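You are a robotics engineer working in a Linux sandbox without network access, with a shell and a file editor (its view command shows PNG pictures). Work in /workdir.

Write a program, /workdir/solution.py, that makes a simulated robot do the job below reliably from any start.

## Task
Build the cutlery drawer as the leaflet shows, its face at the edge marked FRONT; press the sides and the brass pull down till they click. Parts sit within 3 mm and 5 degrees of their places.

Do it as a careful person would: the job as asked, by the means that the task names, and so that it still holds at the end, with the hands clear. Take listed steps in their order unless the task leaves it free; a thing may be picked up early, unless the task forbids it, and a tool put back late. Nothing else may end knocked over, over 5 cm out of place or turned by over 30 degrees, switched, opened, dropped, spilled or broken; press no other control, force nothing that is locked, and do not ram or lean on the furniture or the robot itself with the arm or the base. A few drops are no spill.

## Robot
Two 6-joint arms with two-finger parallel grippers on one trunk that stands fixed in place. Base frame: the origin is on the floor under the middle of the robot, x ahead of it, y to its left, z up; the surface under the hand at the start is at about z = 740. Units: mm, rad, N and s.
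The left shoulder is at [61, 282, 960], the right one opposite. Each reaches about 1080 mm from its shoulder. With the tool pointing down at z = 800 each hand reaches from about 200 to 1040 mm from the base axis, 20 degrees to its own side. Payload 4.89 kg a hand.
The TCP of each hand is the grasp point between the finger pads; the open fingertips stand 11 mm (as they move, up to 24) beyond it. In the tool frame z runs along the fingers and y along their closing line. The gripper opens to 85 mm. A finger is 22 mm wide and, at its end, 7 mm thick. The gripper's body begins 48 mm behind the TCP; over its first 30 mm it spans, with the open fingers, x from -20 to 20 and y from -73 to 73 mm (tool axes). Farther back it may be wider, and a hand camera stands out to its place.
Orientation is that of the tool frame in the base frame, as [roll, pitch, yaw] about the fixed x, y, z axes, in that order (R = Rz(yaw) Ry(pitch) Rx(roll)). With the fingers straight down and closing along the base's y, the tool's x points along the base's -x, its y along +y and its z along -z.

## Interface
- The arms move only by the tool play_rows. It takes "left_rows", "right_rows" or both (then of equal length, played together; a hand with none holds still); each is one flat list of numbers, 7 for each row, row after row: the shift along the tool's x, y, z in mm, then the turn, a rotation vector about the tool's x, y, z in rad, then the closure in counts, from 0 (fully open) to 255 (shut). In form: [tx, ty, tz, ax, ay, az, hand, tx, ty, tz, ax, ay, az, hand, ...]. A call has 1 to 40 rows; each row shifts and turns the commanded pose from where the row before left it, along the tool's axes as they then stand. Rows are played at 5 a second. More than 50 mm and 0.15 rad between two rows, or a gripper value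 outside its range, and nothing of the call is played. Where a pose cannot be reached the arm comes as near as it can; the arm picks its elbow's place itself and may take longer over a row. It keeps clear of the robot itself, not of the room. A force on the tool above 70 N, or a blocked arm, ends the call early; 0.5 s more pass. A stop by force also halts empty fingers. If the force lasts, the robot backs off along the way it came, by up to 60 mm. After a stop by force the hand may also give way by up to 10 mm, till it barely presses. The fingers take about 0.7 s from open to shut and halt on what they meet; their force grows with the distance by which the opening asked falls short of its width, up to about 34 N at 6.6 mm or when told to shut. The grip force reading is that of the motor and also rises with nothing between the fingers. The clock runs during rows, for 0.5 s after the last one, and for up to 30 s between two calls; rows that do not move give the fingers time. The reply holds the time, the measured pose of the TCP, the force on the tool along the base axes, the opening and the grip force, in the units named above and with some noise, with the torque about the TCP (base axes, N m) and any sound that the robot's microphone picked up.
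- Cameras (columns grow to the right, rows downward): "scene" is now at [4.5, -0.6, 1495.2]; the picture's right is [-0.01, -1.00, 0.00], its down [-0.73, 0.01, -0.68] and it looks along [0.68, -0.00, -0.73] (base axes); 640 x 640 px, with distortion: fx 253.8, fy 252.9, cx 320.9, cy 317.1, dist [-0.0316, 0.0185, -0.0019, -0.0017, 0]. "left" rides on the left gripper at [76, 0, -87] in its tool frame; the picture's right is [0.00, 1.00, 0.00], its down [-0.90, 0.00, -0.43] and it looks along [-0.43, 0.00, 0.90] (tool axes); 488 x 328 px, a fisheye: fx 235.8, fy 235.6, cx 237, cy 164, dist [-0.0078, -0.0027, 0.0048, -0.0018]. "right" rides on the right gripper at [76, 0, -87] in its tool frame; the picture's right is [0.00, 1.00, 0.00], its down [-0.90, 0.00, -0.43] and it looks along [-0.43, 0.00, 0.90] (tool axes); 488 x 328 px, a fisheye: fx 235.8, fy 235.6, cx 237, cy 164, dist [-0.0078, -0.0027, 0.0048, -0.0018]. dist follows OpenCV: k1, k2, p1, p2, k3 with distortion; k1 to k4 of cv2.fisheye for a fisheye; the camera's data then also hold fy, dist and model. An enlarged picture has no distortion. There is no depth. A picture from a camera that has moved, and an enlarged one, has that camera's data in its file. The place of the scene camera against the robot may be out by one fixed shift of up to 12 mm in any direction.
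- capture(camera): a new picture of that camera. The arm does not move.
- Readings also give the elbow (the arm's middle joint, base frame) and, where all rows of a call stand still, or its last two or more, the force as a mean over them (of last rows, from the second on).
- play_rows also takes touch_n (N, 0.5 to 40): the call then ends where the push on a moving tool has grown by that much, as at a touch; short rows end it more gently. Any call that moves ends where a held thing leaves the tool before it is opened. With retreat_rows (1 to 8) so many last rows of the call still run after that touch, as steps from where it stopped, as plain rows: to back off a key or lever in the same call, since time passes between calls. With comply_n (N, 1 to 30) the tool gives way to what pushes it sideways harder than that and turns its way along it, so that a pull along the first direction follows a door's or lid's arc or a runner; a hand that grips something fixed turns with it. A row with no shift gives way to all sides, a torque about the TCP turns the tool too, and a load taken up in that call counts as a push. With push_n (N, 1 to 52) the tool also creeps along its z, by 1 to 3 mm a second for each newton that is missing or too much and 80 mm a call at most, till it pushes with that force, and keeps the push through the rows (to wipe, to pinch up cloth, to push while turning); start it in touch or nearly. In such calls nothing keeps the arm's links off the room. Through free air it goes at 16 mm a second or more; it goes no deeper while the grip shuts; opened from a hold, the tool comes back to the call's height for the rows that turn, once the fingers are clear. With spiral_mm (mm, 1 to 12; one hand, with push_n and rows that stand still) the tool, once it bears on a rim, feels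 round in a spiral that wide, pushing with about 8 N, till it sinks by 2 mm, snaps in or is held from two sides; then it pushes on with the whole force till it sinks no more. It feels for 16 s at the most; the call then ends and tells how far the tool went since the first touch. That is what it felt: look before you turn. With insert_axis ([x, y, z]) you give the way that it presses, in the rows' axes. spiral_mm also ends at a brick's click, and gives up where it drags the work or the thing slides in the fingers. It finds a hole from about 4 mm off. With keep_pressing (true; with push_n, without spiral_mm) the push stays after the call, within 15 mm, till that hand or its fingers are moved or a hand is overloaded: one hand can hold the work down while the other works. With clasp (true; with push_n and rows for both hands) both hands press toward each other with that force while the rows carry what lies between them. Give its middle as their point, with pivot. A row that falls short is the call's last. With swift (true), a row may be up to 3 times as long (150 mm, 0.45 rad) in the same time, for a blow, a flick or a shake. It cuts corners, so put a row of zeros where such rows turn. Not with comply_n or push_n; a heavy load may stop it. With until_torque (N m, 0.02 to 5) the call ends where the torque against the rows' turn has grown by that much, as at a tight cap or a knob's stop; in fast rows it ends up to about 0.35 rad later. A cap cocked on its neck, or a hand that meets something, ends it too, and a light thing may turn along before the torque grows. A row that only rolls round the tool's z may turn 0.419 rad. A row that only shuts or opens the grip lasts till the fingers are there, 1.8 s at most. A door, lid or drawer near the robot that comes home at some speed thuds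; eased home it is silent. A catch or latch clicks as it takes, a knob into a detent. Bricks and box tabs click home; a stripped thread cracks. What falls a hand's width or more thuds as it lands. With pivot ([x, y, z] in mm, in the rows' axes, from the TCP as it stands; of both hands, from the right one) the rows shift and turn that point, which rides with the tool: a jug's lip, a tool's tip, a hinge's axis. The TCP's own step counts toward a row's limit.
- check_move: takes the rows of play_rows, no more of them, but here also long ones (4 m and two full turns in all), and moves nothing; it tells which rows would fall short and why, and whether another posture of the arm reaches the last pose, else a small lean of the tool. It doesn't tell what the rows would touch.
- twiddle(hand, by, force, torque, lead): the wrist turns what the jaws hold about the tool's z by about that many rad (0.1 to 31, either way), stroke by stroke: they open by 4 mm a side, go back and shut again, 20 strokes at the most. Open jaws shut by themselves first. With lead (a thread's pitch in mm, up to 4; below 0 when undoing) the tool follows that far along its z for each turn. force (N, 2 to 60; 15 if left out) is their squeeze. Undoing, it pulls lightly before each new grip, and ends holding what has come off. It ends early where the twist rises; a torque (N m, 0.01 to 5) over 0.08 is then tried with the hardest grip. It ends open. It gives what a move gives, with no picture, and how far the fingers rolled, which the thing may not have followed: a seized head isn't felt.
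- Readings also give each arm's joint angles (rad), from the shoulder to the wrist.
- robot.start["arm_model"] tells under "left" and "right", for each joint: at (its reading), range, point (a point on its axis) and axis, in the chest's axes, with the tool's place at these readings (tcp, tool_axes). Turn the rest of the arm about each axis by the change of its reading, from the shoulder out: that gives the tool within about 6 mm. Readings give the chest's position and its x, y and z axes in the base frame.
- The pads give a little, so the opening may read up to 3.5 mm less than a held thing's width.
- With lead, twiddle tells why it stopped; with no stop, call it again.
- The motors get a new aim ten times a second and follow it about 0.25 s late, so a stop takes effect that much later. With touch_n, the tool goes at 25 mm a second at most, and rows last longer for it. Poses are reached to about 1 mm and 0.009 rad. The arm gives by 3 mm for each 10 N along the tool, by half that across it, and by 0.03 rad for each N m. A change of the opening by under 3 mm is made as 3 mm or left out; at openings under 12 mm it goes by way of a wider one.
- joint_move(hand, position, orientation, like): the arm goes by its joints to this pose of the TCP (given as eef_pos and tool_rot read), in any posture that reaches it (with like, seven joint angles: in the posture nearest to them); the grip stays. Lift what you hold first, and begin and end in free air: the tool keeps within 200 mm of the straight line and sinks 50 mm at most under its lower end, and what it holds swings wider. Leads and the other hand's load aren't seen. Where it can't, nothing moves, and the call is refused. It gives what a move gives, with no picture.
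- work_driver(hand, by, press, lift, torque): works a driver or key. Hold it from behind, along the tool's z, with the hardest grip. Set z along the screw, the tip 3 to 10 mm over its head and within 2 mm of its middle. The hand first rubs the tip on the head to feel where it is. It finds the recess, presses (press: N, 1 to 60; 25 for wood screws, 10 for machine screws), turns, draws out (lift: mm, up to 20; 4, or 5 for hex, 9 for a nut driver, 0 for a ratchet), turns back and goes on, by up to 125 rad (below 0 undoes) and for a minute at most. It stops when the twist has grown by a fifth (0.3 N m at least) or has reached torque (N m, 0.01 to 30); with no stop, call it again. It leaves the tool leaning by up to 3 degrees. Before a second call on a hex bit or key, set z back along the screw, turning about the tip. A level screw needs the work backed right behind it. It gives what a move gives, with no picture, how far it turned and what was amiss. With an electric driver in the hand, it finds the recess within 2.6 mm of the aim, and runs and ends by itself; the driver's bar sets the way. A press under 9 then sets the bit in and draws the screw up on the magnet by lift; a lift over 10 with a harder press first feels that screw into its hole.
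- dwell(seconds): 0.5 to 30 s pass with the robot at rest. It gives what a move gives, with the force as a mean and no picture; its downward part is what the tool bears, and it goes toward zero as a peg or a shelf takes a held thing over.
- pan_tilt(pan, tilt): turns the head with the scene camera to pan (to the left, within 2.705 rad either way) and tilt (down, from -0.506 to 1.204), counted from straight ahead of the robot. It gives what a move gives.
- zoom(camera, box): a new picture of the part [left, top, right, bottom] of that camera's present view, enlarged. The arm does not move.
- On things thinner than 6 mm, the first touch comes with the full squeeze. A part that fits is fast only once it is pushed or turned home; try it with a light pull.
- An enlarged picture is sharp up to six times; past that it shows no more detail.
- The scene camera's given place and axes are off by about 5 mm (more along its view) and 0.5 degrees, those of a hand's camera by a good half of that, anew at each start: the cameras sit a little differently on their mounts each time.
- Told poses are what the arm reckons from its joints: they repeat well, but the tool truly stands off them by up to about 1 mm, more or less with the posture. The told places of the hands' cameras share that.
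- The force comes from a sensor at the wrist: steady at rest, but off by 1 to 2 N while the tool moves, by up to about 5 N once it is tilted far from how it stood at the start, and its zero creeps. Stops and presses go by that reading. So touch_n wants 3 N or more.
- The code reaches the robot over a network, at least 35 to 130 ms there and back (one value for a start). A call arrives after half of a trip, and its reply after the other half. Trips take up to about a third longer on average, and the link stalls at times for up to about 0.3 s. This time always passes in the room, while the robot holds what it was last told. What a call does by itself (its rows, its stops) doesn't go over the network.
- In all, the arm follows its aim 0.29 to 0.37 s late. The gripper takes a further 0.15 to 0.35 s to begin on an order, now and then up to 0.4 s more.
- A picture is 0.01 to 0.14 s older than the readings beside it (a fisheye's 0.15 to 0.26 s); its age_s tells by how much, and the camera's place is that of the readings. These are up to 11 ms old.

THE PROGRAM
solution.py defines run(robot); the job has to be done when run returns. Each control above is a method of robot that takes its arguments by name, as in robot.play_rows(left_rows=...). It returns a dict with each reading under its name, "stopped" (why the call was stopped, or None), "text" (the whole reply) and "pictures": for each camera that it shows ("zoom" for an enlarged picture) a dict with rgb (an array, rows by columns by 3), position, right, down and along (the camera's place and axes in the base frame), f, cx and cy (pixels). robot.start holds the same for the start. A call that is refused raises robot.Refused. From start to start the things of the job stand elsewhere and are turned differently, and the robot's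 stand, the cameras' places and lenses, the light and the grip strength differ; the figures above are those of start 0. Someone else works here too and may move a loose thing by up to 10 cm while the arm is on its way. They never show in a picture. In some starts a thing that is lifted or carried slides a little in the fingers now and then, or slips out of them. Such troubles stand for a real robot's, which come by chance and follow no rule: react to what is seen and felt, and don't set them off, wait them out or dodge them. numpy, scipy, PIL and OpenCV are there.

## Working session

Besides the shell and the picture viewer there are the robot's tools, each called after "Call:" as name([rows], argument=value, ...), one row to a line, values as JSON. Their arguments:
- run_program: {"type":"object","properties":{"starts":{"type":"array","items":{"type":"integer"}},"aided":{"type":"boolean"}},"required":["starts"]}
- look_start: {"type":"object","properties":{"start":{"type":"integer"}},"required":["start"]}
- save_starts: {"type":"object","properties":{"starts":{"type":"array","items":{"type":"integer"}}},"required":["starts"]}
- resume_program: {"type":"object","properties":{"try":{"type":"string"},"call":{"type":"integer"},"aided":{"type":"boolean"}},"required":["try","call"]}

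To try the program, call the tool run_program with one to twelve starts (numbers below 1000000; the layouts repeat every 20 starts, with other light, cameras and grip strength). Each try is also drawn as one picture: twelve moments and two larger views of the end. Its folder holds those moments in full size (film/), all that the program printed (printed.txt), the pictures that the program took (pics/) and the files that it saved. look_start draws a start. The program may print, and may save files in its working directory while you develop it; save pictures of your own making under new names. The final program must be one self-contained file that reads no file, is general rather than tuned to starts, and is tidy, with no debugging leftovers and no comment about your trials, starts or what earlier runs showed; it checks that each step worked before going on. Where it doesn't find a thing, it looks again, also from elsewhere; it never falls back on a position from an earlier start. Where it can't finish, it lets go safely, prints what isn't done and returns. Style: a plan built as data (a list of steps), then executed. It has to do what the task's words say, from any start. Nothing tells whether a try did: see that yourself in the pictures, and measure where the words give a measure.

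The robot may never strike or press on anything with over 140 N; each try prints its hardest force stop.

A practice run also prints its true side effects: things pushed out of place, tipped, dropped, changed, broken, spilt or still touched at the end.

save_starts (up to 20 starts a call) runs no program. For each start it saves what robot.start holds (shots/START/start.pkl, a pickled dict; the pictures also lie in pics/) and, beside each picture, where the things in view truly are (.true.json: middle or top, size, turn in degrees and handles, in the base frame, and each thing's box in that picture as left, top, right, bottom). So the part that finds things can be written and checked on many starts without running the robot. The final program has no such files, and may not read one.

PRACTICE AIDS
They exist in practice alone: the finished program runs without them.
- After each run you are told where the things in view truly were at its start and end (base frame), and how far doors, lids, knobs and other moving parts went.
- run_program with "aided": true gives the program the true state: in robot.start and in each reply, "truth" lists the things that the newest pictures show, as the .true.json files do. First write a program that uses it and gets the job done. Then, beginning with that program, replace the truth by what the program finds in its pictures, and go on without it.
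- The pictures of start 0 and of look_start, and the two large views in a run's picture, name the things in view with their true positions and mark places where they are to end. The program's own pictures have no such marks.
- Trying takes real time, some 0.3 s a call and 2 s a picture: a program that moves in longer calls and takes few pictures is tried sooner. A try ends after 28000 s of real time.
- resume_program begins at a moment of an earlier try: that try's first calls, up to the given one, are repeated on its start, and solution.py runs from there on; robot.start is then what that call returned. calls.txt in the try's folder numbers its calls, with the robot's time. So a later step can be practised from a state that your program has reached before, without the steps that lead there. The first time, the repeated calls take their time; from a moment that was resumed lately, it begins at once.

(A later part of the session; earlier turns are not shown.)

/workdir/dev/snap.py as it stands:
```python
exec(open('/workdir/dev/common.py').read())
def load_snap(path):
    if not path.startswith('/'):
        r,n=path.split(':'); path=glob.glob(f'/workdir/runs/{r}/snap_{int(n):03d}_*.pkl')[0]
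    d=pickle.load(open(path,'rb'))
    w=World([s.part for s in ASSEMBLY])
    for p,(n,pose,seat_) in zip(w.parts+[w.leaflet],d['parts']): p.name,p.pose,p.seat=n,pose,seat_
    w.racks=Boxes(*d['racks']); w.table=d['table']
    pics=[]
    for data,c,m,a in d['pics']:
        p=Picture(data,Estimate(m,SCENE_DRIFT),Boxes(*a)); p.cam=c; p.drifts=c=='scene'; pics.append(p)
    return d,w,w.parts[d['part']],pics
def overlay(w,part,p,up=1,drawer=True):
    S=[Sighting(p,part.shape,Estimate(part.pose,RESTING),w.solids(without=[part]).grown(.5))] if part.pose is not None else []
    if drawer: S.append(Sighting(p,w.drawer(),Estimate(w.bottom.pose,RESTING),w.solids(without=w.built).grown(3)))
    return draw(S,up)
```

```bash
cd /workdir && cat src/30_pictures.py src/40_search.py
```

```text
# ---------------------------------------------------------------------------------------------
# Pictures, and the fit of shapes to them
# ---------------------------------------------------------------------------------------------

TABLE = 740.0
TINTS = {"table": ((-0.2, 0.17), (-0.04, 0.04), (-0.7, 0.4)),
         "pine": ((0.3, 1.25), (0.035, 0.17), (-1.2, 1.2)),
         "walnut": ((0.58, 1.5), (-0.11, 0.035), (-1.9, 0.35)),
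         "brass": ((0.9, 2.2), (0.17, 0.6), (-1.6, 0.7)),
         "white": ((0.06, 0.6), (-0.06, 0.06), (0.16, 1.4))}


class Estimate:
    """A pose that is being measured: a prior, and a shift and turn about a pivot's axes whose
    expected sizes are the spread."""

    def __init__(self, prior, spread, pivot=None):
        self.prior, self.spread = prior, np.array(spread, float)
        self.pivot = shift(*prior[:3, 3]) if pivot is None else pivot
        self.change, self.pose = np.zeros(6), prior

    def adjust(self, step):
        self.change = self.change + step
        change = make_pose(self.change[:3], self.change[3:])
        self.pose = self.pivot @ change @ inverse(self.pivot) @ self.prior


class Picture:
    """A picture with its camera, whose told pose the mount corrects, and the arms' boxes."""

    def __init__(self, data, mount, arms):
        self.rgb, self.mount, self.arms = data["rgb"], mount, arms
        self.told = np.eye(4)
        self.told[:3] = np.column_stack([data[k] for k in ("right", "down", "along", "position")])
        self.focal = np.array([data["f"], data.get("fy", data["f"])])
        self.centre = np.array([data["cx"], data["cy"]]) - 0.5
        self.fisheye = data["dist"] if data.get("model") == "fisheye" else None
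        self.size = np.array(self.rgb.shape[1::-1])

    @property
    def pose(self):
        return self.told @ self.mount.pose

    @property
    def eye(self):
        return self.pose[:3, 3]

    def project(self, points):
        local = carry(inverse(self.pose), points)
        if self.fisheye is None:
            return self.centre + self.focal * local[..., :2] / np.maximum(local[..., 2:], 1.0)
        radius = np.hypot(local[..., :1], local[..., 1:2]) + 1e-9
        angle = np.arctan2(radius, local[..., 2:])
        bent = angle * np.polyval([*self.fisheye[::-1], 1], np.minimum(angle, 1.3) ** 2)
        return self.centre + self.focal * local[..., :2] * bent / radius

    def rays(self, pixels):
        flat = (pixels - self.centre) / self.focal
        depth = np.ones(flat.shape[:-1] + (1,))
        if self.fisheye is not None:
            angle = np.linalg.norm(flat, axis=-1, keepdims=True) + 1e-9
            depth = angle / np.tan(angle)
        return unit(np.concatenate([flat, depth], -1)) @ self.pose[:3, :3].T

    def shows(self, pixels, margin=4):
        u, v = pixels[..., 0], pixels[..., 1]
        width, height = self.size - 1 - margin
        inside = (u > margin) & (u < width) & (v > margin) & (v < height)
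        if self.fisheye is None:
            return inside
        return inside & (np.hypot(u - self.centre[0], v - self.centre[1]) < self.focal[0] - margin)

    def scale(self, points):
        """Pixels for each mm at these points."""
        local = carry(inverse(self.pose), points)
        distance = local[..., 2] if self.fisheye is None else np.linalg.norm(local, axis=-1)
        return self.focal[0] / np.maximum(distance, 20.0)

    @staticmethod
    def sample(image, pixels):
        """The image at rows of pixels."""
        return cv2.remap(image, pixels.astype(np.float32), None, cv2.INTER_LINEAR,
                         borderMode=cv2.BORDER_REPLICATE)

    @cached_property
    def smooth(self):
        return cv2.GaussianBlur(self.rgb.astype(np.float32), (0, 0), 0.8)

    @cached_property
    def slopes(self):
        """The structure tensor (xx, xy, yy) of the colours, and the brightness."""
        dx, dy = (cv2.Sobel(self.smooth, -1, *order, scale=1 / 8) for order in ((1, 0), (0, 1)))
        return np.dstack([(dx * dx).mean(2), (dx * dy).mean(2), (dy * dy).mean(2),
                          self.smooth.mean(2)])

    @cached_property
    def grain(self):
        """The contrast that mere noise has in this picture."""
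        xx, _, yy, brightness = cv2.split(self.slopes[::3, ::3])
        return np.percentile((np.sqrt(xx + yy) / (brightness + 40))[brightness > 50], 40)

    @cached_property
    def colours(self):
        """A mask for each colour.  The cameras' white balance varies, so a pixel's warmth,
        greenness and lightness are counted from those of the blue table."""
        red, green, blue = cv2.split(np.log(self.smooth + 6))
        tints = cv2.merge([red - blue, green - (red + blue) / 2, (red + green + blue) / 3])
        spots = np.mgrid[450:1100:10, -650:650:10, TABLE:TABLE + 1].reshape(3, -1).T
        pixels = self.project(spots)
        seen = tints[tuple(pixels[self.shows(pixels)].astype(int).T[::-1])]
        seen = seen[seen[:, 2] > 3.9] if np.any(seen[:, 2] > 3.9) else tints.reshape(-1, 3)
        table = np.median(seen[seen[:, 0] < np.percentile(seen[:, 0], 15) + 0.12], 0)
        return {colour: cv2.inRange(tints, *(np.array(bounds).T + table)) > 0
                for colour, bounds in TINTS.items()}

    @cached_property
    def ridges(self):
        """The pixels on thin edges, the direction across each, and for each of eight directions
        the distance from every pixel to the nearest edge that runs so."""
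        xx, xy, yy, brightness = np.moveaxis(cv2.GaussianBlur(self.slopes, (0, 0), 0.7), 2, 0)
        contrast = np.sqrt(np.hypot(xx - yy, 2 * xy)) / (brightness + 40)
        angle = np.arctan2(2 * xy, xx - yy) / 2
        across = np.dstack([np.cos(angle), np.sin(angle)])
        pixels = np.dstack(np.meshgrid(*map(np.arange, self.size)))
        on_edge = contrast > 0.008 + 1.6 * self.grain
        for side in (-1, 1):
            on_edge &= contrast >= self.sample(contrast, pixels + side * across)
        near = [np.abs(wrap(2 * angle - k * np.pi / 4)) < 0.75 for k in range(8)]
        distances = [cv2.distanceTransform(np.uint8(~(on_edge & n)), cv2.DIST_L2, 3) for n in near]
        return pixels[on_edge], across[on_edge], np.array(distances)

    def depths(self, boxes):
        """For every pixel, how far away the nearest of the boxes or the arms is."""
        pixels = np.dstack(np.meshgrid(*(np.arange(2, n + 2, 4) for n in self.size)))
        depths = (boxes + self.arms).depths(self.eye, self.rays(pixels).reshape(-1, 3))
        depths = np.float32(np.minimum(depths, 1e4)).reshape(pixels.shape[:2])
        return cv2.erode(depths, np.ones((3, 3), np.uint8)).repeat(4, 0).repeat(4, 1)

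    def on_level(self, pixels, heights):
        """The points at these heights that the pixels show."""
        rays = self.rays(pixels)
        return self.eye + rays * (heights - self.eye[2]) / np.minimum(rays[..., 2:], -0.05)

    def visible(self, edges, blockers):
        """The edge points that this picture should show."""
        toward = unit(self.eye - edges.points)
        widths = (edges.normals @ toward[..., None]).max((1, 2)) * self.scale(edges.points)
        end_on = np.abs((edges.tangents * toward).sum(1)) > 0.97
        edges = edges[(widths > 2.5) & ~end_on & self.shows(self.project(edges.points))]
        nearer = edges.points + 1.5 * unit(self.eye - edges.points)
        return edges[~(blockers + self.arms).hide(self.eye, nearer)]

    def match(self, edges, reach):
        """Look across each edge point, as far as the reach, for the picture's own edge.

        Gives the direction across, how far along it that edge lies in pixels, and how clear
        it is, from 0 to 1."""
        pixels = self.project(edges.points)
        along = unit(self.project(edges.points + edges.tangents) - pixels)
        across = np.c_[-along[:, 1], along[:, 0]]
        limit = np.clip(reach * self.scale(edges.points), 1.5, 40)[:, None]
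        steps = np.arange(-np.ceil(limit.max()) - 1, np.ceil(limit.max()) + 2)
        line = pixels[:, None] + steps[:, None] * across[:, None]
        xx, xy, yy, brightness = np.moveaxis(
            sum(self.sample(self.slopes, line + k * along[:, None]) for k in (-1, 0, 1)) / 3, 2, 0)
        nx, ny = across[:, :1], across[:, 1:]
        crossing = xx * nx * nx + 2 * xy * nx * ny + yy * ny * ny
        strength = np.sqrt(np.maximum(crossing - 2 * (xx + yy - crossing), 0))
        before, here, after = strength[:, :-2], strength[:, 1:-1], strength[:, 2:]
        contrast = here / (brightness[:, 1:-1] + 40)
        clarity = np.clip((contrast - self.grain) / (0.008 + self.grain), 0, 1)
        clarity *= (here >= before) & (here > after) & (np.abs(steps[1:-1]) <= limit + 0.5)
        best = (clarity * contrast ** 0.5 * np.exp(-1.5 * (steps[1:-1] / limit) ** 2)).argmax(1)
        before, here, after, clarity = (values[np.arange(len(best)), best]
                                        for values in (before, here, after, clarity))
        fraction = 0.5 * (after - before) / np.maximum(2 * here - before - after, 1e-6)
        return across, steps[1:-1][best] + np.clip(fraction, -0.5, 0.5), clarity


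@dataclass
class Sighting:
    """A shape that is to be fitted to a picture, with the boxes that may hide it."""
    picture: Picture
    shape: Shape
    estimate: Estimate
    blockers: Boxes

    def visible(self):
        """The edge points to look for, in the shape's own frame."""
        pose = self.estimate.pose
        own = self.shape.boxes.grown(-1.2).at(pose)
        return self.picture.visible(self.shape.edges.at(pose), self.blockers + own).at(inverse(pose))

    def support(self):
        """The visible edge points, and how well the picture bears out each one."""
        edges = self.visible().at(self.estimate.pose)
        if not len(edges.points):
            return edges, np.zeros(0)
        _, offsets, clarity = self.picture.match(edges, 1.0)
        allowed = np.hypot(0.8, 0.45 * self.picture.scale(edges.points))
        return edges, clarity * np.exp(-0.5 * (offsets / allowed) ** 2)

    def equations(self, edges, reach, unknowns):
        """Weighted rows and right sides of the linear system that moves edges onto edges."""
        picture = self.picture
        edges = edges.at(self.estimate.pose)
        across, offsets, clarity = picture.match(edges, reach)
        pixels, scale = picture.project(edges.points), picture.scale(edges.points)
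        slope = np.column_stack([((picture.project(edges.points + 0.1 * axis) - pixels)
                                  * across).sum(1) * 10 for axis in np.eye(3)])
        rows = np.zeros((len(offsets), 6 * len(unknowns)))
        for estimate, pivot, sign in ((self.estimate, self.estimate.pivot, 1),
                                      (picture.mount, picture.told, -1)):
            if estimate in unknowns:
                local = slope @ pivot[:3, :3]
                lever = carry(inverse(pivot), edges.points) - estimate.change[:3]
                first = 6 * unknowns.index(estimate)
                rows[:, first:first + 6] = sign * np.c_[local, np.cross(lever, local)]
        tolerance = np.hypot(0.5, 0.35 * reach * scale)
        weights = np.sqrt(clarity) / (1 + (offsets / tolerance) ** 2) / np.hypot(1.0, 0.6 * scale)
        return rows * weights[:, None], offsets * weights


def fit(sightings, unknowns, reaches=(3.0, 1.5, 0.8)):
    """Adjust the unknown estimates till the shapes' edges lie on those of the pictures.

    Returns how far each unknown's six numbers may still be off."""
    firmness = 1 / np.concatenate([estimate.spread for estimate in unknowns]) ** 2
    for reach in reaches:
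        seen = [(sighting, sighting.visible()) for sighting in sightings]
        for _ in range(3):
            matrix = np.diag(firmness)
            side = -firmness * np.concatenate([estimate.change for estimate in unknowns])
            for sighting, edges in seen:
                if len(edges.points):
                    rows, offsets = sighting.equations(edges, reach, unknowns)
                    matrix += rows.T @ rows
                    side += rows.T @ offsets
            for estimate, step in zip(unknowns, np.linalg.solve(matrix, side).reshape(-1, 6)):
                estimate.adjust(step)
    return np.sqrt(np.diag(np.linalg.inv(matrix))).reshape(-1, 6)


# ---------------------------------------------------------------------------------------------
# The search for a shape whose pose is not known
# ---------------------------------------------------------------------------------------------

RESTING = (6.0, 6.0, 0.7, 0.004, 0.004, 0.06)
LEANING = (8.0, 8.0, 10.0, 0.12, 0.12, 0.08)
LOOKALIKES = {"inner front": "back", "back": "inner front",
              "left side": "right side", "right side": "left side"}


class Scan:
    """Rates many poses of a shape at once against one picture.  The rest is the shape's pose
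    but for its place on the table and its turn about the upright."""

    def __init__(self, picture, depths, shape, rest):
        self.picture, self.depths, self.rest = picture, depths, rest
        self.random = np.random.default_rng(0)
        self.coloured = picture.colours[shape.colour]
        edges, up = shape.edges, rest[2, :3]
        open_above = ~shape.boxes.grown(-1.2).hide(2000 * up, edges.points + 1.5 * up)
        upper = ((unit(edges.normals) @ up).max(1) > 0.4) & open_above
        self.level_edges = edges[upper & (np.abs(edges.tangents @ up) < 0.2)].at(rest)
        self.probes = (edges[self.random.choice(np.flatnonzero(upper), 56)]
                       + edges[self.random.choice(np.flatnonzero(~upper), 32)])
        self.weights = np.r_[np.ones(56), np.full(32, 0.6)]

    def guesses(self, region):
        """Poses that lay one of the shape's upper edges on an edge of the right colour."""
        picture = self.picture
        pixels, across, _ = picture.ridges
        columns, rows = pixels.T
        patches = cv2.erode(np.uint8(self.coloured), np.ones((3, 3), np.uint8))
        tops = picture.on_level(pixels, self.level_edges.points[:, 2].max())
        wanted = ((cv2.dilate(patches, np.ones((7, 7), np.uint8))[rows, columns] > 0)
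                  & (np.linalg.norm(tops - picture.eye, axis=1) < self.depths[rows, columns])
                  & within(region, tops))
        count = min(4 * wanted.sum(), 3000)
        if count < 100:
            return np.zeros((0, 4, 4))
        chosen = self.random.choice(np.flatnonzero(wanted), count)
        edges = self.level_edges[self.random.integers(len(self.level_edges.points), size=count)]
        along = across[chosen] @ [[0, 1], [-1, 0]] * self.random.choice((-1, 1), (count, 1))
        first = picture.on_level(pixels[chosen], edges.points[:, 2:])
        ways = picture.on_level(pixels[chosen] + along, edges.points[:, 2:]) - first
        yaws = np.arctan2(*ways.T[1::-1]) - np.arctan2(*edges.tangents.T[1::-1])
        turns = Rotation.from_rotvec(yaws[:, None] * Z).as_matrix()
        poses = np.tile(self.rest, (count, 1, 1))
        poses[:, :3, :3] = turns @ self.rest[:3, :3]
        poses[:, :2, 3] = (first - (turns @ edges.points[..., None])[..., 0])[:, :2]
        return poses[np.argsort(-self.rate(poses, 6.0, slice(0, 72, 4)))[:400]]

    def rate(self, poses, tolerance, which=slice(None)):
        """How well each pose agrees with the picture's edges and colours, from 0 to 1."""
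        picture, probes, weights = self.picture, self.probes[which], self.weights[which]
        turns, places = poses[:, :3, :3].transpose(0, 2, 1), poses[:, None, :3, 3]
        eyes = ((picture.eye - places) @ poses[:, :3, :3])[:, 0]
        facing = ((probes.normals @ eyes.T).T > (probes.normals @ probes.points[..., None]).T).any(1)
        points = probes.points @ turns + places
        pixels = picture.project(points)
        along = picture.project(points + probes.tangents @ turns) - pixels
        inner = picture.project((probes.points - 2 * unit(probes.normals).sum(1)) @ turns + places)
        shown = picture.shows(pixels) & picture.shows(inner)
        at, inside = (tuple(np.moveaxis(np.rint(p[..., ::-1]).astype(int) * shown[..., None], 2, 0))
                      for p in (pixels, inner))
        shown &= np.linalg.norm(points - picture.eye, axis=2) < self.depths[at]
        direction = np.rint(np.arctan2(along[..., 0], -along[..., 1]) * 8 / np.pi).astype(int) % 8
        misses = picture.ridges[2][(direction, *at)] / (1 + tolerance * picture.scale(places))
        values = np.maximum(1 - 0.7 * misses, 0.3) * (0.2 + 0.8 * self.coloured[inside])
        return (np.where(shown, values, 0.35) * facing) @ weights / (facing @ weights + 1e-6)

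    def climb(self, poses, spread, tries=32):
        """Improve each pose by trying smaller and smaller random changes."""
        for size in (1.0, 0.6, 0.4, 0.2):
            changes = self.random.normal(size=(len(poses), tries, 6)) * size * np.array(spread)
            changes *= self.random.random(changes.shape) < 0.6
            changes[:, 0] = 0
            trials = np.repeat(poses, tries, 0)
            turns = Rotation.from_rotvec(changes[..., 3:].reshape(-1, 3)).as_matrix()
            trials[:, :3, :3] = turns @ trials[:, :3, :3]
            trials[:, :3, 3] += changes[..., :3].reshape(-1, 3)
            rates = self.rate(trials, 1 + 5 * size).reshape(-1, tries)
            poses = trials[np.arange(len(poses)) * tries + rates.argmax(1)]
        return poses, rates.max(1)


def distinct(poses, rates, count, apart):
    """The best rated poses that differ from each other."""
    marks = np.concatenate([poses[:, :3, 3], 40 * poses[:, :3, :3].reshape(-1, 9)], 1)
    rates, chosen = rates.copy(), []
    while len(chosen) < count and rates.max(initial=0) > 0:
        chosen.append(rates.argmax())
        rates[np.linalg.norm(marks - marks[chosen[-1]], axis=1) < apart] = 0
    return poses[chosen]


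def candidates(pictures, shape, rests, spread, known, region, count):
    """The likeliest poses of the shape in a region of the table."""
    found, ratings = [np.zeros((0, 4, 4))], [np.zeros(0)]
    for picture in pictures:
        depths = picture.depths(known)
        for rest in rests:
            scan = Scan(picture, depths, shape, rest)
            poses = scan.guesses(region)
            rates = scan.rate(poses, 5.0)
            poses = distinct(poses, rates * (rates > 0.42), 8, 12)
            if len(poses):
                poses, rates = scan.climb(poses, spread)
                found.append(poses)
                ratings.append(rates * (rates > 0.42))
    return distinct(np.concatenate(found), np.concatenate(ratings), count, 8)


@dataclass
class Finding:
    """A fitted pose.  The score tells what share of the shape the pictures bear out, the merit
    how much that is in all, and the evidence how much its details speak for it rather than for
    a like one."""
    pose: np.ndarray
    score: float
    merit: float
    evidence: float


def judge(pictures, shape, pose, known):
    borne_out, total, evidence = 0.0, 12.0, 0.0
    for picture in pictures:
        edges, support = Sighting(picture, shape, Estimate(pose, RESTING), known).support()
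        inner = picture.project(edges.points - 2 * unit(edges.normals).sum(1))
        columns, rows = np.clip(inner.astype(int), 0, picture.size - 1).T
        coloured = picture.colours[shape.colour][rows, columns]
        weights = (np.where((unit(edges.normals)[..., 2] > 0.4).any(1), 1.0, 0.35)
                   * np.minimum(picture.scale(edges.points), 1) ** 2)
        borne_out += weights @ (support * (0.5 + 0.5 * coloured))
        total += weights.sum()
        evidence += (weights * (support - 0.45))[edges.details].sum()
    return Finding(pose, borne_out / total, borne_out - 0.33 * total, evidence)


def likeliest(findings):
    """Of the findings that fit about equally well, the one that explains the most; or None."""
    findings = list(filter(None, findings))
    least = max((finding.score for finding in findings), default=0) - 0.1
    return max((finding for finding in findings if finding.score > least),
               key=lambda finding: finding.merit, default=None)


def refine(pictures, shape, pose, spread, known, reaches=(3.0, 1.5, 0.8)):
    estimate = Estimate(pose, spread)
    fit([Sighting(picture, shape, estimate, known) for picture in pictures], [estimate], reaches)
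    return judge(pictures, shape, estimate.pose, known)


def end_for_end(pose):
    """The pose turned by half a turn about whichever of its axes stands upright."""
    return pose @ HALF_TURN["xyz"[np.abs(pose[2, :3]).argmax()]]


def identify(name, poses, pictures, spread, known, rivals):
    """The best of the poses at which the pictures show this part rather than one of its rivals."""
    shape, findings = SHAPES[name], []
    for pose in poses:
        fitted = refine(pictures, shape, pose, spread, known)
        ways = [fitted, judge(pictures, shape, end_for_end(fitted.pose), known)]
        best = max(ways, key=lambda finding: finding.evidence)
        if best is not fitted:
            best = refine(pictures, shape, best.pose, spread, known, (1.5, 0.8))
        others = [judge(pictures, SHAPES[rival], way.pose, known).evidence
                  for rival in rivals for way in ways]
        has_room = shape.boxes.at(best.pose).gap(known) > -7
        if has_room and best.evidence >= max(others, default=-np.inf):
            findings.append(best)
    return likeliest(findings)
```

```bash
cd /workdir && cat src/50_arm.py src/60_world.py; cat dev/v3.py
```

```text
# ---------------------------------------------------------------------------------------------
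# The arms
# ---------------------------------------------------------------------------------------------

FULL_OPENING = 85.0
POINT_DOWN = np.diag([-1.0, 1.0, -1.0, 1.0])
CAMERA_MOUNT = shift(76, 0, -87) @ spin(Y, -0.445)
TURN_LIMIT = 3.02
LINK_WIDTHS = np.array([120.0, 115.0, 95.0, 90.0, 90.0, 85.0])


def tip_reach(opening):
    """How far the fingertips stand beyond the TCP."""
    return 24.0 - 57.0 * (1 - np.sqrt(1 - ((opening / 2 - 6.5) / 57.0) ** 2))


@lru_cache(maxsize=None)
def gripper_boxes(opening):
    """The gripper with its camera, in the tool frame; the first four boxes are the fingers."""
    pad, tip = opening / 2, tip_reach(opening)
    knuckle = 57 + 5 * opening / FULL_OPENING, -63 - 24 * opening / FULL_OPENING
    layers = [(11, pad, pad + 7.5, tip - 38, tip),
              (11, pad + 3, pad + 13, tip - 38, tip - 10),
              (14, pad, pad + 21, tip - 45, tip - 38),
              (14, pad, pad + 31.5, tip - 57, tip - 45),
              (19, 7 + pad / 4, pad + 20, -60, tip - 50),
              (20, 0, knuckle[0] + 7, -95, -56)]
    spans = [(-x, x, side * y0, side * y1, z0, z1)
             for x, y0, y1, z0, z1 in layers for side in (-1, 1)]
    couplers = Boxes.bars([(0, side * (pad + 25.5), tip - 51) for side in (-1, 1)],
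                          [(0, side * knuckle[0], knuckle[1]) for side in (-1, 1)], 13, 22)
    body = Boxes.spans(*spans, (-19, 19, -36, 36, -62, -51), (-30, 30, -42, 42, -88, -64),
                       (-40, 40, -44, 44, -200, -88), (-58, -30, -18, 18, -126, -79))
    camera = Boxes.spans((-13, 13, -16, 16, -30, -1), (-48, -13, -7, 7, -24, -11))
    return body + couplers + camera.at(CAMERA_MOUNT)


def look_down(place, yaw=0.0):
    return shift(*place) @ spin(Z, yaw) @ POINT_DOWN


@dataclass
class Posture:
    """How an arm stands: its reach to spare, its last joint's angle and its links' ends."""
    spare: float
    turn: float
    links: np.ndarray

    @property
    def feasible(self):
        return self.spare > -2 and abs(self.turn) < TURN_LIMIT

    @property
    def easy(self):
        """Whether there is room left for corrections."""
        return self.spare > 4 and abs(self.turn) < TURN_LIMIT - 0.05

    @property
    def strain(self):
        return max(0, 30 - self.spare) / 25 + 10 * max(0, abs(self.turn) - TURN_LIMIT + 0.2)

    def boxes(self):
        return Boxes.bars(self.links[:-1], self.links[1:], LINK_WIDTHS, LINK_WIDTHS, X + 0.3 * Y)


class Arm:
    """One arm: its kinematics, its moves and its load, whose pose in the tool frame is the hold."""

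    def __init__(self, link, side):
        self.link, self.side = link, side
        self.sign = 1.0 if side == "left" else -1.0
        model = link.readings["arm_model"][side]
        points, across = np.array(model["point"]), unit(np.array(model["axis"][1]))
        in_plane = points - np.outer((points - points[0]) @ across, across)
        tool_z = np.array(model["tool_axes"])[2]
        wrist_axis = np.array(model["axis"][5])
        wrist = points[5] + wrist_axis * ((points[6] - points[5]) @ wrist_axis)
        self.base = np.array(link.readings["chest position"]) + points[0]
        self.upper = np.linalg.norm(in_plane[3] - in_plane[1])
        self.fore = np.linalg.norm(in_plane[4] - in_plane[3])
        self.offset = (wrist - points[0]) @ across
        self.wrist_length = abs((wrist - points[4]) @ wrist_axis)
        self.tool_length = abs((model["tcp"] - wrist) @ tool_z)
        self.aim, self.closure = self.pose, 0
        self.load, self.hold, self.grasp = None, None, None

    @property
    def pose(self):
        pose = shift(*self.link.readings[f"{self.side}_eef_pos"])
        angles = self.link.readings[f"{self.side}_tool_rot"]
        pose[:3, :3] = Rotation.from_euler("xyz", angles).as_matrix()
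        return pose

    @property
    def opening(self):
        return self.link.readings[f"{self.side}_gripper_width"]

    @property
    def force(self):
        return np.array(self.link.readings[f"{self.side}_force"])

    @property
    def moment(self):
        return np.array(self.link.readings[f"{self.side}_moment"])

    def boxes(self):
        return gripper_boxes(round(self.opening)).at(self.pose) + self.posture(self.pose).boxes()

    def moving(self):
        """The boxes of the gripper and its load, in the tool frame."""
        gripper = gripper_boxes(round(self.opening))
        return gripper + self.load.shape.boxes.at(self.hold) if self.load else gripper

    def posture(self, pose):
        """The elbow-up posture that gives this pose."""
        wrist = pose[:3, 3] - self.tool_length * pose[:3, 2] - self.base
        radius = max(np.hypot(*wrist[:2]), 200.0)
        azimuth = np.arctan2(wrist[1], wrist[0]) - np.arcsin(self.offset / radius)
        ahead = np.array([np.cos(azimuth), np.sin(azimuth), 0.0])
        across = np.array([-ahead[1], ahead[0], 0.0])
        tool_ahead, tool_up = pose[:3, 2] @ ahead, pose[2, 2]
        bend = np.hypot(tool_ahead, tool_up)
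        wrist_axis = (tool_ahead * Z - tool_up * ahead) / max(bend, 1e-6)
        end = wrist - self.wrist_length * wrist_axis - self.offset * across
        span = np.linalg.norm(end)
        spare = min(self.upper + self.fore - 4 - span, span - 260, 400 * (bend - 0.45))
        cosine = (span ** 2 + self.upper ** 2 - self.fore ** 2) / (2 * span * self.upper)
        rise = np.arctan2(end[2], end @ ahead) + np.arccos(np.clip(cosine, -1, 1))
        elbow = self.upper * (np.cos(rise) * ahead + np.sin(rise) * Z)
        inside = self.offset * across
        links = self.base + np.array([inside, elbow + inside, elbow, end, end + inside, wrist,
                                      wrist + 140 * pose[:3, 2]])
        turn = np.arctan2(wrist_axis @ pose[:3, 1], -wrist_axis @ pose[:3, 0])
        return Posture(spare, turn, links)

    def way(self, start, goal, step=45.0, turn_step=0.13):
        """Poses on the straight way to the goal; the wrist turns round the side it has room on."""
        axis = np.cross(start[:3, 2], goal[:3, 2])
        swing = unit(axis) * np.arctan2(np.linalg.norm(axis), start[:3, 2] @ goal[:3, 2])
        twist = heading(inverse(make_pose(turn=swing) @ start) @ goal)
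        by_joint = self.posture(goal).turn - self.posture(start).turn
        twist += 2 * np.pi * round((by_joint - twist) / (2 * np.pi))
        travel = goal[:3, 3] - start[:3, 3]
        count = int(max(1, np.ceil(np.linalg.norm(travel) / step),
                        np.ceil(np.hypot(twist, np.linalg.norm(swing)) / turn_step)))
        return [moved_to(make_pose(turn=swing * t) @ start @ spin(Z, twist * t),
                         start[:3, 3] + travel * t) for t in np.arange(1, count + 1) / count]

    def rows(self, poses):
        """The rows that lead through the poses, with the aim that each one leaves."""
        rows, aims, aim = [], [], self.aim
        for pose in poses:
            step = difference(pose, aim)
            step = np.r_[step[:3].round(1), step[3:].round(4)]
            aim = aim @ make_pose(step[:3], step[3:])
            rows.append([*map(float, step), self.closure])
            aims.append(aim)
        return rows, aims

    def play(self, poses, **options):
        """Move through the poses; returns why the move was stopped, or None."""
        for first in range(0, len(poses), 40):
            rows, aims = self.rows(poses[first:first + 40])
            reply = self.link.call("play_rows", **{f"{self.side}_rows": sum(rows, [])}, **options)
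            self.aim = self.pose if reply["stopped"] or "push_n" in options else aims[-1]
            if self.load:
                self.follow_load(reply["stopped"] or "")
            if reply["stopped"]:
                return reply["stopped"]
        return None

    def follow_load(self, stop):
        self.load.pose = self.pose @ self.hold
        if "left the tool" in stop or self.opening < self.grasp.width - 4.5:
            part, self.load = self.load, None
            part.lose()
            raise Setback(f"the {part.name} slipped out of the {self.side} hand")

    def move(self, *goals, step=45.0):
        """Go through free air, on straight ways through the goals, and come to rest at the last."""
        poses = [self.aim]
        for goal in goals:
            poses += self.way(poses[-1], goal, step)
        for _ in range(3):
            stopped = self.play(poses[1:] + poses[-1:])
            if stopped:
                raise Setback(f"the {self.side} hand was stopped: {stopped}")
            astray = np.abs(difference(self.pose, goals[-1]))
            if astray[:3].max() < 1.0 and astray[3:].max() < 0.009:
                return
            self.aim = self.pose
            poses = [self.aim, *self.way(self.aim, goals[-1])]
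        if astray[:3].max() > 6:
            raise Setback(f"the {self.side} hand fell short of its goal")

    def touch(self, goal, force):
        """Go slowly toward the goal; returns whether something was met on the way."""
        return self.play(self.way(self.aim, goal, 4.0), touch_n=force) is not None

    def set_opening(self, opening):
        closure = int(round(255 * (1 - np.clip(opening / FULL_OPENING, 0, 1))))
        if closure != self.closure:
            self.closure = closure
            self.play([self.aim])


class Link:
    """The line to the robot; it keeps the newest readings, and counts the catches that hold."""

    def __init__(self, robot):
        self.robot = robot
        self.readings = dict(robot.start)
        self.latched = 0

    def call(self, control, **arguments):
        try:
            reply = getattr(self.robot, control)(**arguments)
        except self.robot.Refused as refusal:
            raise Setback(f"{control} was refused: {refusal}") from refusal
        self.readings.update(reply)
        heard = reply["text"].partition("heard:")[2].partition("\n")[0]
        self.latched += heard.count("snap") + heard.count("click") - heard.count("pop")
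        return reply


# ---------------------------------------------------------------------------------------------
# What is known of the things on the table
# ---------------------------------------------------------------------------------------------

RACK_FLOOR, RACK_HEIGHT = 10.0, 22.0


def seat(name, x, y, foot=12.0, yaw=0.0):
    """A part's pose in the bottom's frame: x to the right, y away from the edge marked FRONT."""
    return shift(x, y, foot - 6 + SHAPES[name].half[2]) @ spin(Z, yaw)


@dataclass(eq=False)
class Part:
    """A thing with its pose, None while that isn't known, and its seat once it is built in."""
    name: str
    pose: np.ndarray = None
    seat: np.ndarray = None
    last_pose: np.ndarray = None

    @property
    def shape(self):
        return SHAPES[self.name]

    def boxes(self):
        return self.shape.boxes.at(self.pose)

    def lose(self):
        self.last_pose, self.pose, self.seat = self.pose, None, None


def joined(boxes):
    return sum(boxes, Boxes())


def upright(shape, pose):
    """Of the poses that leave the shape alike, the one whose z points most upward."""
    return max((pose @ turn for turn in shape.symmetries), key=lambda alike: round(alike[2, 2], 1))


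def squared(pose):
    """The pose, turned so that the axis that is nearest to the upright is truly upright."""
    axis = pose[:3, np.abs(pose[2, :3]).argmax()]
    turn = np.cross(axis * np.sign(axis[2]), Z)
    return moved_to(spin(unit(turn), np.arcsin(np.linalg.norm(turn))) @ pose, pose[:3, 3])


def nearest_alike(shape, pose, other):
    """Of the poses that leave the shape alike, the one nearest to the other."""
    return min((pose @ turn for turn in shape.symmetries), key=lambda alike: apart(shape, alike, other))


def apart(shape, pose, other):
    """How far the shape's corners move, at the most, from one pose to the other."""
    corners = shape.hull.corners()[0]
    return np.linalg.norm(carry(pose, corners) - carry(other, corners), axis=1).max()


def settled(shape, pose):
    """The pose, set squarely on the table or in a rack if it nearly is, and never too low."""
    square = squared(pose)
    rests = [shift(z=TABLE + floor - shape.hull.at(square).lowest()) @ square
             for floor in (0, RACK_FLOOR)]
    rest = min(rests, key=lambda rest: apart(shape, rest, pose))
    if apart(shape, rest, pose) < 5.5:
        return rest
    return shift(z=max(0, TABLE - shape.boxes.at(pose).lowest())) @ pose


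def rack_slot(shape, pose):
    """The piece of rack under a part that stands in one."""
    foot = pose[2, 3] - shape.half[2] - TABLE
    if abs(pose[2, 2]) < 0.999 or abs(foot - RACK_FLOOR) > 3.5 or shape.half[1] > 10:
        return Boxes()
    length, width = min(shape.half[0] + 5, 66), shape.half[1] + 8
    slot = Boxes.spans((-length, length, -width, width, 0, RACK_HEIGHT))
    return slot.at(shift(*pose[:2, 3], TABLE) @ spin(Z, heading(pose)))


class World:
    """The parts, the leaflet, the racks and the table's extent."""

    def __init__(self, names):
        self.bottom, self.leaflet = Part("bottom", seat=np.eye(4)), Part("leaflet")
        self.parts = [self.bottom] + [Part(name) for name in names]
        self.racks, self.drawer_doubted = Boxes(), False
        self.table = np.array([[400.0, -650.0], [1300.0, 650.0]])

    @property
    def built(self):
        return [part for part in self.parts if part.seat is not None]

    @property
    def loose(self):
        return [part for part in self.parts if part.seat is None and part.pose is not None]

    def next_part(self, name):
        """A part of this name that isn't built in yet."""
        return next(part for part in self.parts if part.name == name and part.seat is None)

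    def solids(self, without=()):
        """The boxes of the parts and the leaflet."""
        boxes = joined(part.boxes() for part in self.parts
                       if part.pose is not None and part not in without)
        if self.leaflet.pose is None or self.leaflet in without:
            return boxes
        foot = self.leaflet.pose @ shift(z=-self.leaflet.shape.half[2])
        prop = Boxes.spans((-215, 215, 80, 220, 0, 110)).at(
            shift(*foot[:3, 3]) @ spin(Z, heading(foot)))
        return boxes + self.leaflet.boxes().grown(10) + prop

    def obstacles(self, without=()):
        return self.solids(without) + self.racks

    def racked(self, part):
        slot = rack_slot(part.shape, part.pose)
        return len(slot) > 0 and slot.grown(-6).gap(self.racks) < 0

    def on_table(self, boxes, margin):
        return within(self.table + [[margin], [-margin]], boxes.corners()).all()

    def around(self, place, distance):
        """The region of the table that lies round a place."""
        return np.clip(place[:2] + [[-distance], [distance]], *self.table)

    def set_drawer(self, pose):
        for part in self.built:
            part.pose = pose @ part.seat

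    def drawer(self):
        """The bottom and what is built on it, as one shape without the edges in its joints."""
        shape = copy.copy(self.bottom.shape)
        solids = [part.shape.boxes.at(part.seat) for part in self.built]
        shape.boxes, shape.edges = joined(solids), shape.edges[:0]
        for index, part in enumerate(self.built):
            edges = part.shape.edges.at(part.seat)
            others = joined(solids[:index] + solids[index + 1:]).grown(1.5)
            shape.edges += edges[~others.contain(edges.points)]
        return shape

    def imagined(self):
        """A copy to try plans in."""
        other = copy.copy(self)
        other.parts = [copy.copy(part) for part in self.parts]
        other.bottom = other.parts[0]
        return other


# arm model's outline in the scene pictures of snaps
exec(open('/workdir/dev/snap.py').read())
ims=[]
for a in sys.argv[1:]:
    d,w,part,pics=load_snap(a); p=pics[-1]
    arms=true_world(20)[1]
    def mask(B):
        px=np.dstack(np.meshgrid(*(np.arange(0,n,2) for n in p.size)))
        return np.uint8(np.isfinite(B.depths(p.eye,p.rays(px).reshape(-1,3))).reshape(px.shape[:2])).repeat(2,0).repeat(2,1)
    im=np.ascontiguousarray(p.rgb)
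    def post(P):
        l=P.links; al=unit(l[1:]-l[:-1])*LINK_WIDTHS[:,None]/2*np.array([1,1,1,1,1,0])[:,None]
        return Boxes.bars(l[:-1]-al, l[1:]+al, LINK_WIDTHS, LINK_WIDTHS, X + 0.3 * Y)
    B=joined(post(arm.posture(t)) for arm,t in zip(arms,d['tools']))
    for b,c in ((p.arms,(255,0,0)),(B,(0,255,0)),(B.grown(15),(0,0,255))):
        cv2.drawContours(im,cv2.findContours(mask(b),cv2.RETR_LIST,cv2.CHAIN_APPROX_NONE)[0],-1,c,1)
    ims.append(cv2.resize(im,(520,520),interpolation=cv2.INTER_AREA))
cv2.imwrite('/workdir/pics/v.png',np.vstack([np.hstack(ims[i:i+3]) for i in range(0,len(ims),3)])[...,::-1])
```

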